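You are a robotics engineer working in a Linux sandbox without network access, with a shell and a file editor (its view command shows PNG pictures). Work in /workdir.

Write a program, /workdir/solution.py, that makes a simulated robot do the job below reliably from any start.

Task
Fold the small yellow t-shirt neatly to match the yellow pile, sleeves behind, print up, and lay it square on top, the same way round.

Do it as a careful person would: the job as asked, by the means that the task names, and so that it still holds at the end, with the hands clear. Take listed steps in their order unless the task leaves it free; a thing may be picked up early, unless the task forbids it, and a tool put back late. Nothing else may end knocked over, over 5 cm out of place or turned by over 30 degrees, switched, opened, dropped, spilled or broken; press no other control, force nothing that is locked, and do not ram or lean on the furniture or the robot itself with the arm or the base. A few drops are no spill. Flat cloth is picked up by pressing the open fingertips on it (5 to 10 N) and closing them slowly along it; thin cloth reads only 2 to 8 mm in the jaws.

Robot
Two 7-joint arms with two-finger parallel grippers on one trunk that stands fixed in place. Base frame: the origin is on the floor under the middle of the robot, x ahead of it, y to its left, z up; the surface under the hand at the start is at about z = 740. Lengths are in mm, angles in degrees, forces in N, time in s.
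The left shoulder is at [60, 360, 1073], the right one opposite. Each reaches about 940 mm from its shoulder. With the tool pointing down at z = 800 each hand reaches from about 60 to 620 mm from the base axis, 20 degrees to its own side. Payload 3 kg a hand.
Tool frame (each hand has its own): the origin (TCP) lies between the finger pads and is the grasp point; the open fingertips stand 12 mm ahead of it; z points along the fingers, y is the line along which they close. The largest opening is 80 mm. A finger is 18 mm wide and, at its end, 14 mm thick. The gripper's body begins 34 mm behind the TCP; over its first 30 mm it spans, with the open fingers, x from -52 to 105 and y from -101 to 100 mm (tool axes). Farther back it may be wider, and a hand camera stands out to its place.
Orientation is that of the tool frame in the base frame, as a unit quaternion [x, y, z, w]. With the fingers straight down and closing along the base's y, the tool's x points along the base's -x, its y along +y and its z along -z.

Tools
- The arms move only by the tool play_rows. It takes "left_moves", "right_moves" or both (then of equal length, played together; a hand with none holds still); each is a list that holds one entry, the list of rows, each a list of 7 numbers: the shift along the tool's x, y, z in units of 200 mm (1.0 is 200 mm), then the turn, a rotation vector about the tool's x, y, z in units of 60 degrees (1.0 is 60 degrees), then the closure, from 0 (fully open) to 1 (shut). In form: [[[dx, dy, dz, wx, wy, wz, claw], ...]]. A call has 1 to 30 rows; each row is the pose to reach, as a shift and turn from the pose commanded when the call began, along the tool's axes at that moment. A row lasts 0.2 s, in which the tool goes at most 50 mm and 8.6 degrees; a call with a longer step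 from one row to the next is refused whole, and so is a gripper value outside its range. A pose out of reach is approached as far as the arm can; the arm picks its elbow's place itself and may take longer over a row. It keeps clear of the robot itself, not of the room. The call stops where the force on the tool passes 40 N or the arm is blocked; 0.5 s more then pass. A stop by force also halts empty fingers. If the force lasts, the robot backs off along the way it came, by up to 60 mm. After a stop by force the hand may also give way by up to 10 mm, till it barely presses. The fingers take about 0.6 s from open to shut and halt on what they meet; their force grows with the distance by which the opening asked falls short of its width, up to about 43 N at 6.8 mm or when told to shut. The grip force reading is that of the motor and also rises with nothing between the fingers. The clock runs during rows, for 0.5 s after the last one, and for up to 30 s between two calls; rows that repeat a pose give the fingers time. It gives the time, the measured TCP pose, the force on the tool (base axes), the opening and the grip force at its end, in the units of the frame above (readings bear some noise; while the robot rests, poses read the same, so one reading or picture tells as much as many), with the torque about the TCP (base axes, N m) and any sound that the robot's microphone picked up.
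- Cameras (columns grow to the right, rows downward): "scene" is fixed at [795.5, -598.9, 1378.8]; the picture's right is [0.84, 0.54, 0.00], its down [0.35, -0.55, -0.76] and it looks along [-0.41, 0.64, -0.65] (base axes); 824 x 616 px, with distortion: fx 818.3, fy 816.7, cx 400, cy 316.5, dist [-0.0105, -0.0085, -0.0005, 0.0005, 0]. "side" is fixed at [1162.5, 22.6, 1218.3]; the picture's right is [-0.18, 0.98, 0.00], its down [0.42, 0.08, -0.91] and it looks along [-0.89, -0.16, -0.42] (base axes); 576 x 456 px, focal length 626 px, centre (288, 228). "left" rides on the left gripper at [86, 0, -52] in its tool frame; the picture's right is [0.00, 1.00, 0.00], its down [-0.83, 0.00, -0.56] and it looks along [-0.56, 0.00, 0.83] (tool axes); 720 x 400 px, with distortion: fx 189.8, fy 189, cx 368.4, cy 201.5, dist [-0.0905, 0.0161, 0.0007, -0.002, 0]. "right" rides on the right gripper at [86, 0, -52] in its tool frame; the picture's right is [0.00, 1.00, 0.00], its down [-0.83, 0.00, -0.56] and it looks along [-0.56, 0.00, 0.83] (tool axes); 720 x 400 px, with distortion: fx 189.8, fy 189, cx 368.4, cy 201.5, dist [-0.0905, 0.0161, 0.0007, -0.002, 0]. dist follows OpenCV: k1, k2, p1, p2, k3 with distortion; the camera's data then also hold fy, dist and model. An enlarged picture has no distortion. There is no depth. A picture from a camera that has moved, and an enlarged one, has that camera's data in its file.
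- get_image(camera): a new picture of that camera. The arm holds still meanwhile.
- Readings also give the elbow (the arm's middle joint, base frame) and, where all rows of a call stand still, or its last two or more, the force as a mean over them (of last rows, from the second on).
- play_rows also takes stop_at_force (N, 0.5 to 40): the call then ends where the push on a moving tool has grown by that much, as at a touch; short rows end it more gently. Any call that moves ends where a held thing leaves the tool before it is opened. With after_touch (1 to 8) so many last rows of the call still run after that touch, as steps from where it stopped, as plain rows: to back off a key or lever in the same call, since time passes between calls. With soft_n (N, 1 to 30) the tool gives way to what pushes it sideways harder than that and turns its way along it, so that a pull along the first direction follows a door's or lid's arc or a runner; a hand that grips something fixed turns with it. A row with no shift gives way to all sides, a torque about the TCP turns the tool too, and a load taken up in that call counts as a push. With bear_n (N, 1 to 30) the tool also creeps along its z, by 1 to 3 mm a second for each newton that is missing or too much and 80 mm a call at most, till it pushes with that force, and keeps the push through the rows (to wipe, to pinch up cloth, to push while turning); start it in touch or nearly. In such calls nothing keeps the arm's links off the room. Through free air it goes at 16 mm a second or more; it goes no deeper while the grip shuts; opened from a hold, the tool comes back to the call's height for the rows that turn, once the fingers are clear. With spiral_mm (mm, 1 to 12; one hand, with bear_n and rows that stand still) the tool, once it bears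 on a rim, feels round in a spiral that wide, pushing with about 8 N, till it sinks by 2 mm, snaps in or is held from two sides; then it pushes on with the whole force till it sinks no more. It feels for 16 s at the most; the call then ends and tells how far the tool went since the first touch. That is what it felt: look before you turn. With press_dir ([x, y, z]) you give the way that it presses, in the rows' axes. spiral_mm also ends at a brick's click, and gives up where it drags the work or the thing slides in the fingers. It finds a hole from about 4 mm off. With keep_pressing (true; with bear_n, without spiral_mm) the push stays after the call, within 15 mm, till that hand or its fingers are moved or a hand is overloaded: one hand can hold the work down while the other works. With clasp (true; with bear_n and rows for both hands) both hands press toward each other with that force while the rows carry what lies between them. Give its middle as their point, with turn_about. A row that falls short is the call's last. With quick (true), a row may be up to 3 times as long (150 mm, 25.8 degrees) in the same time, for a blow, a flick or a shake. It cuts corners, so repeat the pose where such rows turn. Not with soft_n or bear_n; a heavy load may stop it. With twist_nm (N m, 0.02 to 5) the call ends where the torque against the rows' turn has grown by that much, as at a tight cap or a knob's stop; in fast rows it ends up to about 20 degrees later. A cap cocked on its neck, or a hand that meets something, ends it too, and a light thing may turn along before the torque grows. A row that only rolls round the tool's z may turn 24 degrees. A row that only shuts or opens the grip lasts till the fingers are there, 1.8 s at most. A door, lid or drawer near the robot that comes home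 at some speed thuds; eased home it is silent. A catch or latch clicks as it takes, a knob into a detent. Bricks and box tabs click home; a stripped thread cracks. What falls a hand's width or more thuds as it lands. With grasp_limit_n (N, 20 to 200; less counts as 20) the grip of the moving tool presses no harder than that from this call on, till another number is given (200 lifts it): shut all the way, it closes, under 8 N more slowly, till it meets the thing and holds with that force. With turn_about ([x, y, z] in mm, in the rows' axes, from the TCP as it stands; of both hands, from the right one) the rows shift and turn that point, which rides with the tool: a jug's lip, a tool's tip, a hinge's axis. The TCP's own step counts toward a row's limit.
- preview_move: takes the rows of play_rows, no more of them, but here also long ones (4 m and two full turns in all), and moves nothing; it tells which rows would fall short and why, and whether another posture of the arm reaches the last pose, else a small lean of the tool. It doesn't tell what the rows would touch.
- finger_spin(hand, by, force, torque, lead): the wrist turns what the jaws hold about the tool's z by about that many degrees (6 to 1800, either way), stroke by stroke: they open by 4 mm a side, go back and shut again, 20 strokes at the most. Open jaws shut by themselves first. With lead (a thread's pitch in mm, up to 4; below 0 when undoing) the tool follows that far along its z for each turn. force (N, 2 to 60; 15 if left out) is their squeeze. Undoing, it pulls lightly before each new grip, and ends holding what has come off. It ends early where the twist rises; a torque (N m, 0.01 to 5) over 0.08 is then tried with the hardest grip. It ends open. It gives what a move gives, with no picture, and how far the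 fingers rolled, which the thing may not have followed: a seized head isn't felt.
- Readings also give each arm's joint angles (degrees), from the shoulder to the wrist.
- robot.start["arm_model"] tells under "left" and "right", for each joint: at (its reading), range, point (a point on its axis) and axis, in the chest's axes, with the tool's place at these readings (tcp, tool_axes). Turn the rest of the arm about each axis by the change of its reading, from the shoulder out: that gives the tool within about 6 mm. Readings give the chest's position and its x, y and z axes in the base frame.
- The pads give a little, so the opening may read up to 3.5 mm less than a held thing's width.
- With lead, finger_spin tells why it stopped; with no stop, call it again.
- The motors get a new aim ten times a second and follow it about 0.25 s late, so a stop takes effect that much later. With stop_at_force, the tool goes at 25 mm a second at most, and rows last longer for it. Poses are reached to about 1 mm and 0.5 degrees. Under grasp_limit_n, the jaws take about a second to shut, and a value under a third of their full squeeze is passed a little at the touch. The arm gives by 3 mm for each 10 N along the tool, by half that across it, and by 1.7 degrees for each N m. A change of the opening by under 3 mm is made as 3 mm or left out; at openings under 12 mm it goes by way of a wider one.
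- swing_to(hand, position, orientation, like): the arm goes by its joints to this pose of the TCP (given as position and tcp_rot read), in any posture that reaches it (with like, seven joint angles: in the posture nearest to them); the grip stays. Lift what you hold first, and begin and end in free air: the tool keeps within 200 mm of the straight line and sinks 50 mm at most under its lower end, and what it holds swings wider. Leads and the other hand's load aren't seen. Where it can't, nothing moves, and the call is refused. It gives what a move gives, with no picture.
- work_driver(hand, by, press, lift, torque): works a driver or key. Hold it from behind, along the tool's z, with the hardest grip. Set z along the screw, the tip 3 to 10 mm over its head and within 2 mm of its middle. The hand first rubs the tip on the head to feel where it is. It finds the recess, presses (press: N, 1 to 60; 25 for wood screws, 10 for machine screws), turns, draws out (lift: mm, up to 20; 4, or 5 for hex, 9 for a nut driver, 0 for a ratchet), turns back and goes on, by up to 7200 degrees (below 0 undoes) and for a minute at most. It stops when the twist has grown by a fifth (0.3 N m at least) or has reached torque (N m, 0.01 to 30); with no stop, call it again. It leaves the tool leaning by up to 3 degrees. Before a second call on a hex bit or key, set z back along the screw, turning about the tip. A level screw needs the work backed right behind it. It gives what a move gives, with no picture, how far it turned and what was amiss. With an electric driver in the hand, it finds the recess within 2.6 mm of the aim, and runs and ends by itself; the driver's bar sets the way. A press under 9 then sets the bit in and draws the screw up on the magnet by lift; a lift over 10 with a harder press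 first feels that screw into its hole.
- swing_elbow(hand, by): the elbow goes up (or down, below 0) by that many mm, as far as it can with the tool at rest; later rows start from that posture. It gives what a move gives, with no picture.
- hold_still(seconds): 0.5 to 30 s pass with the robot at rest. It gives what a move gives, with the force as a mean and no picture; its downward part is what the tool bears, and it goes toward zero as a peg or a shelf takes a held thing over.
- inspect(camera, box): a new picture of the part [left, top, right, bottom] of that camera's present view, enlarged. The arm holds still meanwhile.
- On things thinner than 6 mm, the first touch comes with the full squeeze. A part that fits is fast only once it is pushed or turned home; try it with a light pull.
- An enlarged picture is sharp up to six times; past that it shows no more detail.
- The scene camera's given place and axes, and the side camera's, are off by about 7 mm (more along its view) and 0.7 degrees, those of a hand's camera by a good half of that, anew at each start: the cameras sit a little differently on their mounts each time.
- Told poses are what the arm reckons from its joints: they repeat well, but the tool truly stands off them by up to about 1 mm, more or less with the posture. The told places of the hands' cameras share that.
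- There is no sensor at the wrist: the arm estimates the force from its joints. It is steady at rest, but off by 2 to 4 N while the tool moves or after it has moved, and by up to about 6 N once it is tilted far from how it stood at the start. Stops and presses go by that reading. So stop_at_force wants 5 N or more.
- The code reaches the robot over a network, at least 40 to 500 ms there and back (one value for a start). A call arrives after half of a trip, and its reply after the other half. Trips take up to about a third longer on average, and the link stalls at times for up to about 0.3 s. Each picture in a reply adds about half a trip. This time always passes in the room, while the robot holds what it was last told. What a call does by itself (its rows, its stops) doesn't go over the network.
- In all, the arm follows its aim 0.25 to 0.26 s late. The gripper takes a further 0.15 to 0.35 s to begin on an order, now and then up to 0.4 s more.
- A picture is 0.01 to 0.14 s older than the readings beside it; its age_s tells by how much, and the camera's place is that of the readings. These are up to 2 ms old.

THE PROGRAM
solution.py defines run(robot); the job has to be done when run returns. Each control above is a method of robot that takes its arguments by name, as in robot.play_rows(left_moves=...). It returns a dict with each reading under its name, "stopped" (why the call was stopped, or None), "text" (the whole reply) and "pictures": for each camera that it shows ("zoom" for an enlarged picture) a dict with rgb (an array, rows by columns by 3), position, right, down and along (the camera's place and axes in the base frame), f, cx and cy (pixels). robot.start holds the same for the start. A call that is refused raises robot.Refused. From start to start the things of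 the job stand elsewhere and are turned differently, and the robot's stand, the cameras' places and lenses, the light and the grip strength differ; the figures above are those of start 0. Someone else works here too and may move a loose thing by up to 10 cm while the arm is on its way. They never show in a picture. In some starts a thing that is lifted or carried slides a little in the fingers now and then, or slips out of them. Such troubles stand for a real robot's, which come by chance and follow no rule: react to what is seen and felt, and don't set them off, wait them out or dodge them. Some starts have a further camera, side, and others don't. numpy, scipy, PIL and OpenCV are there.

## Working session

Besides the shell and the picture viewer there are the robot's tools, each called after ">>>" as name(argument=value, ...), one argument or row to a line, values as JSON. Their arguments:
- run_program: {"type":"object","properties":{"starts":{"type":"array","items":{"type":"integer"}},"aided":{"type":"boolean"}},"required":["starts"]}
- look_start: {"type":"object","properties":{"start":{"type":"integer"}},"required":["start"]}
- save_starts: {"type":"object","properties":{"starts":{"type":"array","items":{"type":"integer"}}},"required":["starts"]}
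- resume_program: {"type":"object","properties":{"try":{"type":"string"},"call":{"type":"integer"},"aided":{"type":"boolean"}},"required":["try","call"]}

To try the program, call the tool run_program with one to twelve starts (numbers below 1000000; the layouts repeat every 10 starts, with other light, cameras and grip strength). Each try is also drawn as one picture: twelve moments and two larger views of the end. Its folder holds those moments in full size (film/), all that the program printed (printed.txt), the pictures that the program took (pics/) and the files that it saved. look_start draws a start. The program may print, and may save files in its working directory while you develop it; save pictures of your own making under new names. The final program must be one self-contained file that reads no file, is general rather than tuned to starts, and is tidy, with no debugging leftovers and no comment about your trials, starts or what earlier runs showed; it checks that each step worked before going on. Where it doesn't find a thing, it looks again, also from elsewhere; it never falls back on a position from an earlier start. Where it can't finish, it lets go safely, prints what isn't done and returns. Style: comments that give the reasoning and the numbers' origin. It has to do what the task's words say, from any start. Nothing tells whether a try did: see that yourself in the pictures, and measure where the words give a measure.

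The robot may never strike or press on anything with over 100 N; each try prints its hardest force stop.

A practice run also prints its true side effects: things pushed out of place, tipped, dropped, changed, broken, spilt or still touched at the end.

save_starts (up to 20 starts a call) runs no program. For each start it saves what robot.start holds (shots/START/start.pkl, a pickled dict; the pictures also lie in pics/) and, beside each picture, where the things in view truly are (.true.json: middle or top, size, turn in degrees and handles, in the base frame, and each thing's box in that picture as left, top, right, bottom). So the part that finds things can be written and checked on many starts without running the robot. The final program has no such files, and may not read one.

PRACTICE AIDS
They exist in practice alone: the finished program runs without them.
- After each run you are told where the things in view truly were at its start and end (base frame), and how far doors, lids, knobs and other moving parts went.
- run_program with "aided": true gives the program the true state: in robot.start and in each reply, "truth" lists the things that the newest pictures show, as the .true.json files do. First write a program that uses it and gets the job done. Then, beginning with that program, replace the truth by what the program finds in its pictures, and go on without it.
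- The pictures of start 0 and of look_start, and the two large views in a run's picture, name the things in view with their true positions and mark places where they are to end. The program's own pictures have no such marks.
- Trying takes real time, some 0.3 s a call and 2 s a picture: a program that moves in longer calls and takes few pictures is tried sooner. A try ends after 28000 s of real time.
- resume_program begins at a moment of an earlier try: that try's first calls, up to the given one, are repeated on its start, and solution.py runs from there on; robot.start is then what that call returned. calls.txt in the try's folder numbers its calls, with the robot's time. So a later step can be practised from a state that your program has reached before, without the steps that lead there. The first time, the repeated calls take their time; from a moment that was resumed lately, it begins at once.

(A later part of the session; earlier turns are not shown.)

View /workdir/w/m.png

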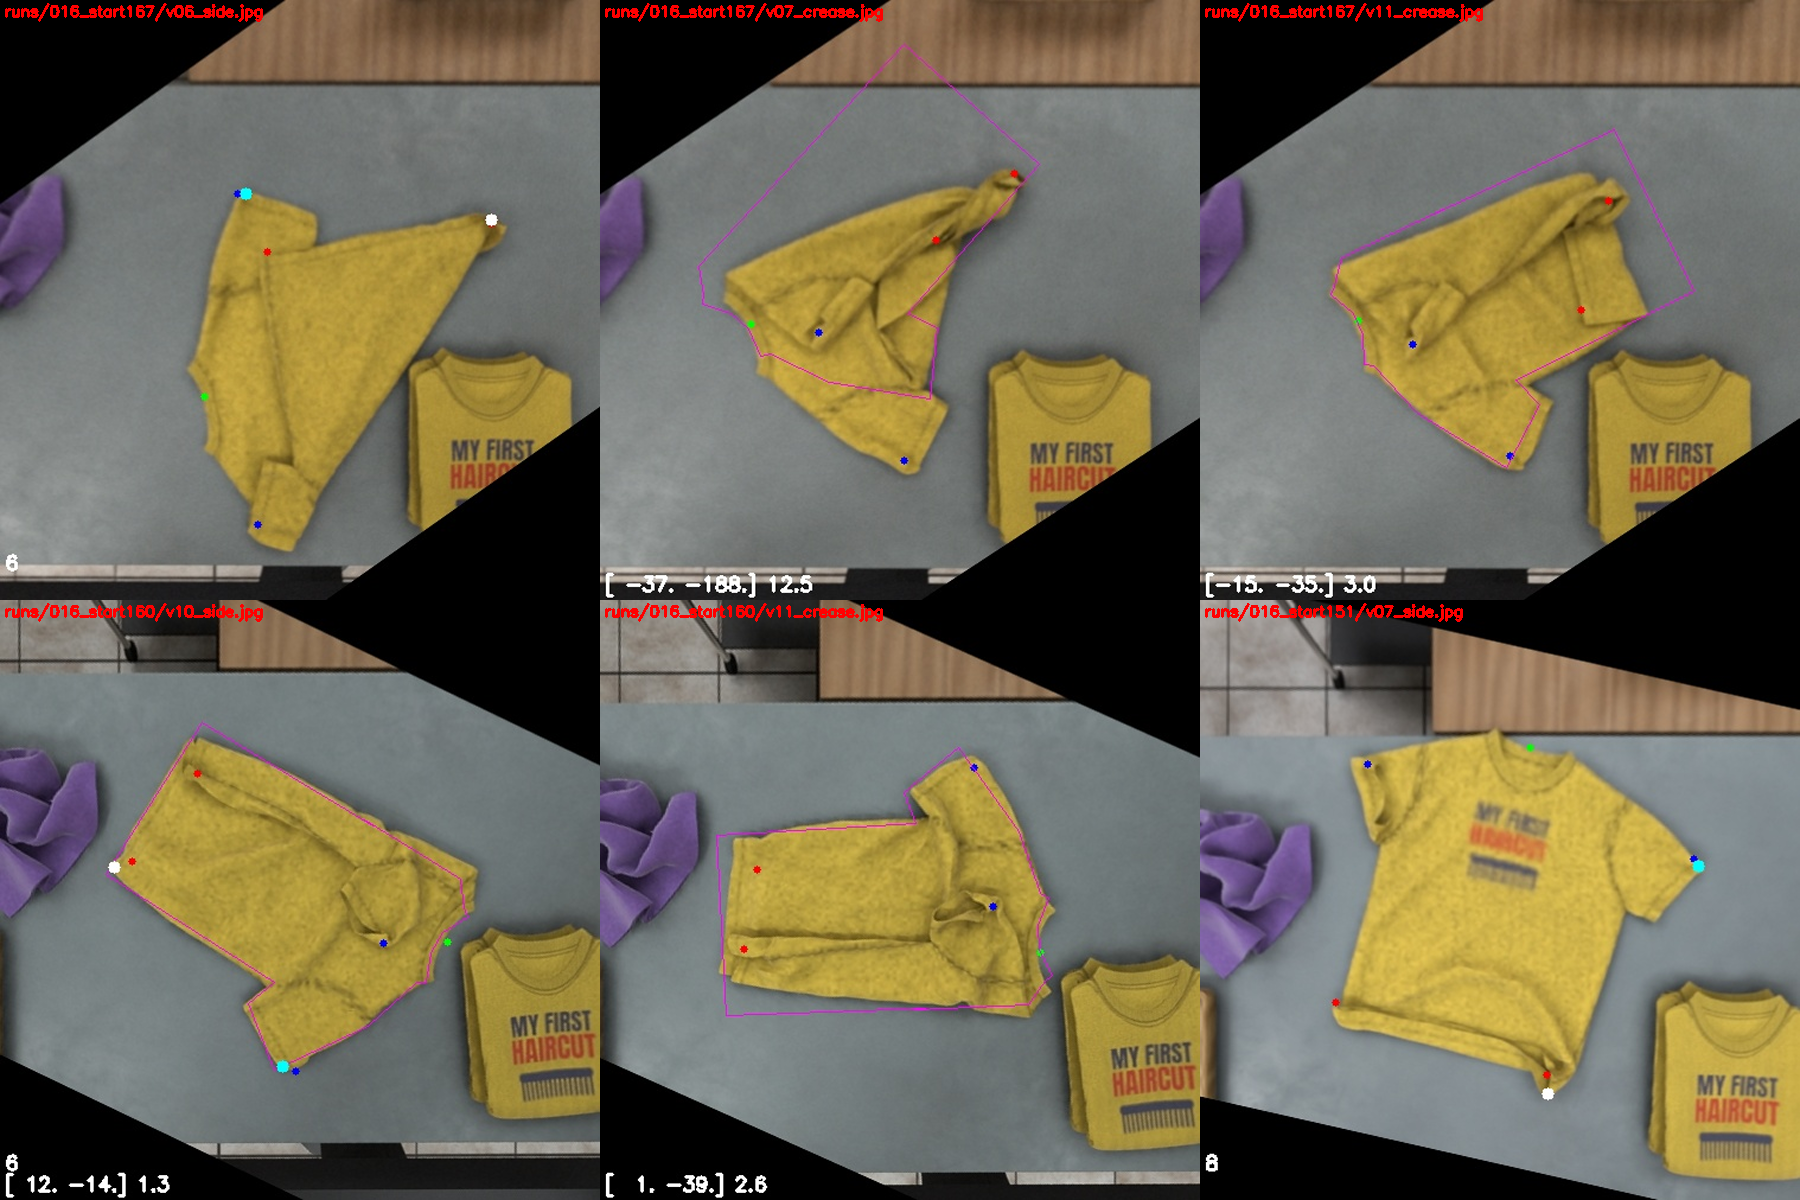

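```bash
cd /workdir && grep -n -B12 -A12 "swing_elbow" runs/012_start100/solution.py | tail -50; ls runs/012_start100; cat runs/012_start10[0-2]/printed.txt | cut -c1-200 | head -70; cat runs/012_start100/calls.txt | head -20
```

```text
1040-    try:
1041-      for cyc in range(2):
1042-        for (ra,aa,ha),(rb,ab,hb) in (((r0,-60,330),(640,60,160)),((640,60,160),(r0,-60,330))):
1043-            for s in (.33,.67,1):
1044-                ways=[]
1045-                for q in (s-.22,s-.11,s):
1046-                    pl=P(ra,aa)+(P(rb,ab)-P(ra,aa))*q if mode=='line' else P(ra+(rb-ra)*q,aa+(ab-aa)*q)
1047-                    az=deg(pl-SHOULDER['right'])
1048-                    yaw={'fix':0,'az':az,'ext':az+(180 if ab>0 else -95)*np.sin(np.pi*q*.5+ (0 if ab>0 else np.pi*.0))*(1 if ab>0 else np.cos(np.pi*q*.5)*2)}[ym]
1049-                    ways.append(to(pl,ha+(hb-ha)*q,yaw,0))
1050-                a.move(right=ways); show(' ')
1051-            if fix=='elbow':
1052:                a.reading=robot.swing_elbow(hand='right',by=200); show('swing_elbow'); print([l for l in a.reading['text'].split('\n') if not l.startswith(('left_', 'right_', 'chest', 't:'))],file=open('joints.txt','a'))
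1053-            if fix=='swing' and ab<0:
1054-                a.reading=robot.swing_to(hand='right',position=a.reading['right_position'],orientation=a.reading['right_tcp_rot'],like=[ab,-20,0,140,0,60,0]); show('swing_to'); print([l for l in a.reading['text'].split('\n') if not l.startswith(('left_', 'right_', 'chest', 't:'))],file=open('joints.txt','a'))
1055-    except (Mishap, robot.Refused) as m: show('MISHAP '+str(m))
calls.txt
film
film.png
joints.txt
log.txt
pics
printed.txt
solution.py
v01_scene.jpg
v02_side.jpg
v03_left.jpg
v04_right.jpg
1 4.1 s play_rows
2 4.3 s get_image
3 4.8 s get_image
4 5.2 s get_image
5 5.6 s get_image
6 9.3 s play_rows
7 11.9 s play_rows
8 14.5 s play_rows
9 17.1 s play_rows
10 19.7 s play_rows
11 22.3 s play_rows
12 24.9 s play_rows
13 27.5 s play_rows
14 30.1 s play_rows
15 32.8 s play_rows
16 35.4 s play_rows
17 38.0 s play_rows
```

```bash
cd /workdir && for f in runs/012_start10*/joints.txt; do if grep -q swing_elbow $f; then echo == $f; grep -B1 -A1 swing_elbow $f | cut -c1-250 | head -12; fi; done
```

```text
== runs/012_start104/joints.txt
  t12.1 r640 az60 h159 y0 [33, 32, 30, 106, -20, 49, 73] elbow (219-66j) 1305
swing_elbow t13.3 r640 az60 h160 y0 [40, 29, 21, 106, -14, 47, 69] elbow (220-46j) 1311
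['right hand out of reach, approached as far as the arm can: row 1']
--
  t21.1 r430 az-60 h330 y0 [-8, -31, -48, 139, -24, 65, -40] elbow (-21-127j) 1373
swing_elbow t22.9 r430 az-60 h330 y0 [-51, -20, -9, 140, -3, 60, -57] elbow (-32-17j) 1398
['right hand out of reach, approached as far as the arm can: row 1']
--
  t30.7 r640 az60 h159 y0 [-73, -43, 126, 104, 42, 56, 35] elbow (219+139j) 1272
swing_elbow t32.3 r640 az60 h160 y0 [-98, -30, 156, 106, 16, 47, 50] elbow (219+53j) 1309
['right hand out of reach, approached as far as the arm can: row 1']
--
== runs/012_start107/joints.txt
  t18.1 r639 az60 h160 y240 [30, 32, 32, 106, -22, 48, -166] elbow (219-73j) 1305
swing_elbow t19.5 r640 az60 h159 y240 [39, 30, 23, 107, -15, 47, -170] elbow (219-49j) 1310
['right hand out of reach, approached as far as the arm can: row 1']
--
  t35.3 r520 az-60 h330 y-60 [17, -17, -73, 124, -18, 63, 14] elbow (62-85j) 1382
swing_elbow t36.7 r520 az-60 h330 y-60 [13, -14, -69, 124, -14, 62, 11] elbow (60-67j) 1387
['right hand out of reach, approached as far as the arm can: row 1']
--
  t48.5 r640 az60 h159 y240 [65, 28, -6, 106, 4, 46, -182] elbow (219+12j) 1314
swing_elbow t49.7 r640 az60 h159 y240 [65, 28, -6, 107, 4, 46, -182] elbow (219+12j) 1315
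['right hand out of reach, approached as far as the arm can: row 1']
--
```

```bash
cd /workdir && ls dev runs | tr '\n' ' '; grep -n "104.5\|102.8\|94.5" runs/016_start167/calls.txt; cat dev/vis.py | head -30; cat dev/costs.py
```

```text
dev: armfit.py armfit2.py armfit3.py base0.py costs.py e1.py e2.py e3.py e4.py e5.py e6.py e7.py ed.py lib1.py lib2.py lib3.py main.py main_v1.py main_v2.py main_v3.py main_v4.py mkset.py mock.py mockall.sh mont.py pairs.py pick.py pinches.py red.py t1.py t_sides.py tdec.py theight.py tmoved.py tside.py vis.py  runs: 002_start0 003_start0 003_start1 003_start4 003_start7 003_start8 003_start9 004_start0 004_start10 004_start17 004_start19 004_start7 004_start9 005_start0 006_start7 007_start0 007_start10 007_start17 007_start19 007_start20 007_start27 007_start29 007_start30 007_start37 007_start39 007_start7 007_start9 008_start37 009_start40 009_start41 009_start42 009_start43 009_start44 009_start45 009_start46 009_start47 009_start48 009_start49 009_start53 009_start56 010_start37 011_start60 011_start61 011_start62 011_start64 011_start65 011_start67 011_start68 011_start69 011_start70 011_start72 011_start77 011_start78 012_start100 012_start101 012_start102 012_start103 012_start104 012_start105 012_start106 012_start107 012_start108 013_start100 013_start103 013_start104 014_start110 014_start111 014_start112 014_start113 014_start114 014_start115 014_start116 014_start117 014_start118 014_start119 014_start120 014_start127 015_start130 015_start131 015_start132 015_start133 015_start134 015_start135 015_start136 015_start137 015_start138 015_start139 015_start141 015_start145 016_start150 016_start151 016_start152 016_start153 016_start154 016_start155 016_start156 016_start157 016_start158 016_start159 016_start160 016_start167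 34:34 94.5 s play_rows
37:37 102.8 s play_rows
38:38 104.5 s play_rows
import numpy as np,cv2,json,pickle
def load(f):
    p=json.load(open(f.replace('.png','.json'))); p={k:(np.array(v) if isinstance(v,list) else v) for k,v in p.items()}
    p['rgb']=cv2.imread(f)[...,::-1].copy(); return p
def project(p,X):
    d=np.asarray(X,float)-p['position']; z=d@p['along']; zz=np.maximum(z,1e-3)
    x=d@p['right']/zz; y=d@p['down']/zz
    ok=z>1
    if p.get('dist') is not None:
        k1,k2,p1,p2,k3=p['dist']; r2=x*x+y*y; ok=ok&(r2<6); g=1+r2*(k1+r2*(k2+r2*k3))
        x,y=x*g+2*p1*x*y+p2*(r2+2*x*x),y*g+p1*(r2+2*y*y)+2*p2*x*y
    return np.where(ok[...,None],np.stack([p['f']*x+p['cx'],p.get('fy',p['f'])*y+p['cy']],-1),-1e4)
def ortho(p,z=740,x0=150,x1=900,y0=-600,y1=1000,s=2):
    X,Y=np.meshgrid(np.arange(x1,x0,-s),np.arange(y1,y0,-s),indexing='ij')
    uv=project(p,np.stack([X,Y,np.full(X.shape,z)],-1)).astype(np.float32)
    return cv2.remap(p['rgb'],uv[...,0]-.5,uv[...,1]-.5,cv2.INTER_LINEAR)
import sys,os,glob; sys.path.insert(0,'/workdir/dev'); os.chdir('/workdir/w')
import numpy as np, cv2, vis, main as M
from main import *
def room(L):
    D=f'/workdir/runs/014_start{110+L}/pics/'; P=[vis.load(f) for f in sorted(glob.glob(D+'00[1-9]_*t.png'))[:4]]
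    l=[x for x in open(D+'../log.txt') if x.startswith('pile')][0].split(); pile=Frame(complex(l[1]),cis(float(l[2])))
    return Room([Top(p,650+150j,850,0,5) for p in P],pile,42)
if __name__=='__main__':
  out=[]
  for L in map(int,sys.argv[1:]):
    R=room(L); base=R.map.draw.copy(); m=R.map
    def show(): out.append(cv2.resize(m.draw[100:275,60:260,::-1],None,fx=1.55,fy=1.55)); m.draw=base.copy()
    p=R.plan_ends(420); h=R.plan_hem(); txt='%d ends %.1f v%d hem %.1f v%d |'%(L,p.cost,p.stops[0].places[0].imag,h.cost,h.stops[0].places[0].imag)
    m.poly(p.frame(200+np.array([-200,200,150-312j,-150-312j])),(0,0,255)); show(); m.poly(h.frame(200+1j*(FLAT-372)),(0,255,0)); show()
    for hand in HANDS:
      for sign in (1,-1):
        d=R.plan_drape(hand,sign); p=R.plan_side(hand,sign)
        txt+=' %s%+d side %.1f v%d s%d drape %.1f;'%(hand[0],sign,p.cost,p.stops[0].places[0].imag,p.short,d.cost)
        m.poly(p.frame(clipped(FLAT,most=85)),(255,0,0)); m.poly(d.frame(mirrored([-13+82j,402+82j])-165j),(0,255,255)); m.mark(d.frame(-165j),(0,255,255))
        for s in p.stops[:1]+p.stops[-1:]: [m.mark(z,(255,0,0),2) for z in p.frame(s.places)]
        for s in d.stops[2::4]: [m.mark(z,(0,255,0),2) for z in d.frame(s.places)]
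        show()
    print(txt)
  cv2.imwrite('m.png',np.vstack([np.hstack(out[i:i+6]) for i in range(0,len(out),6)]))
```

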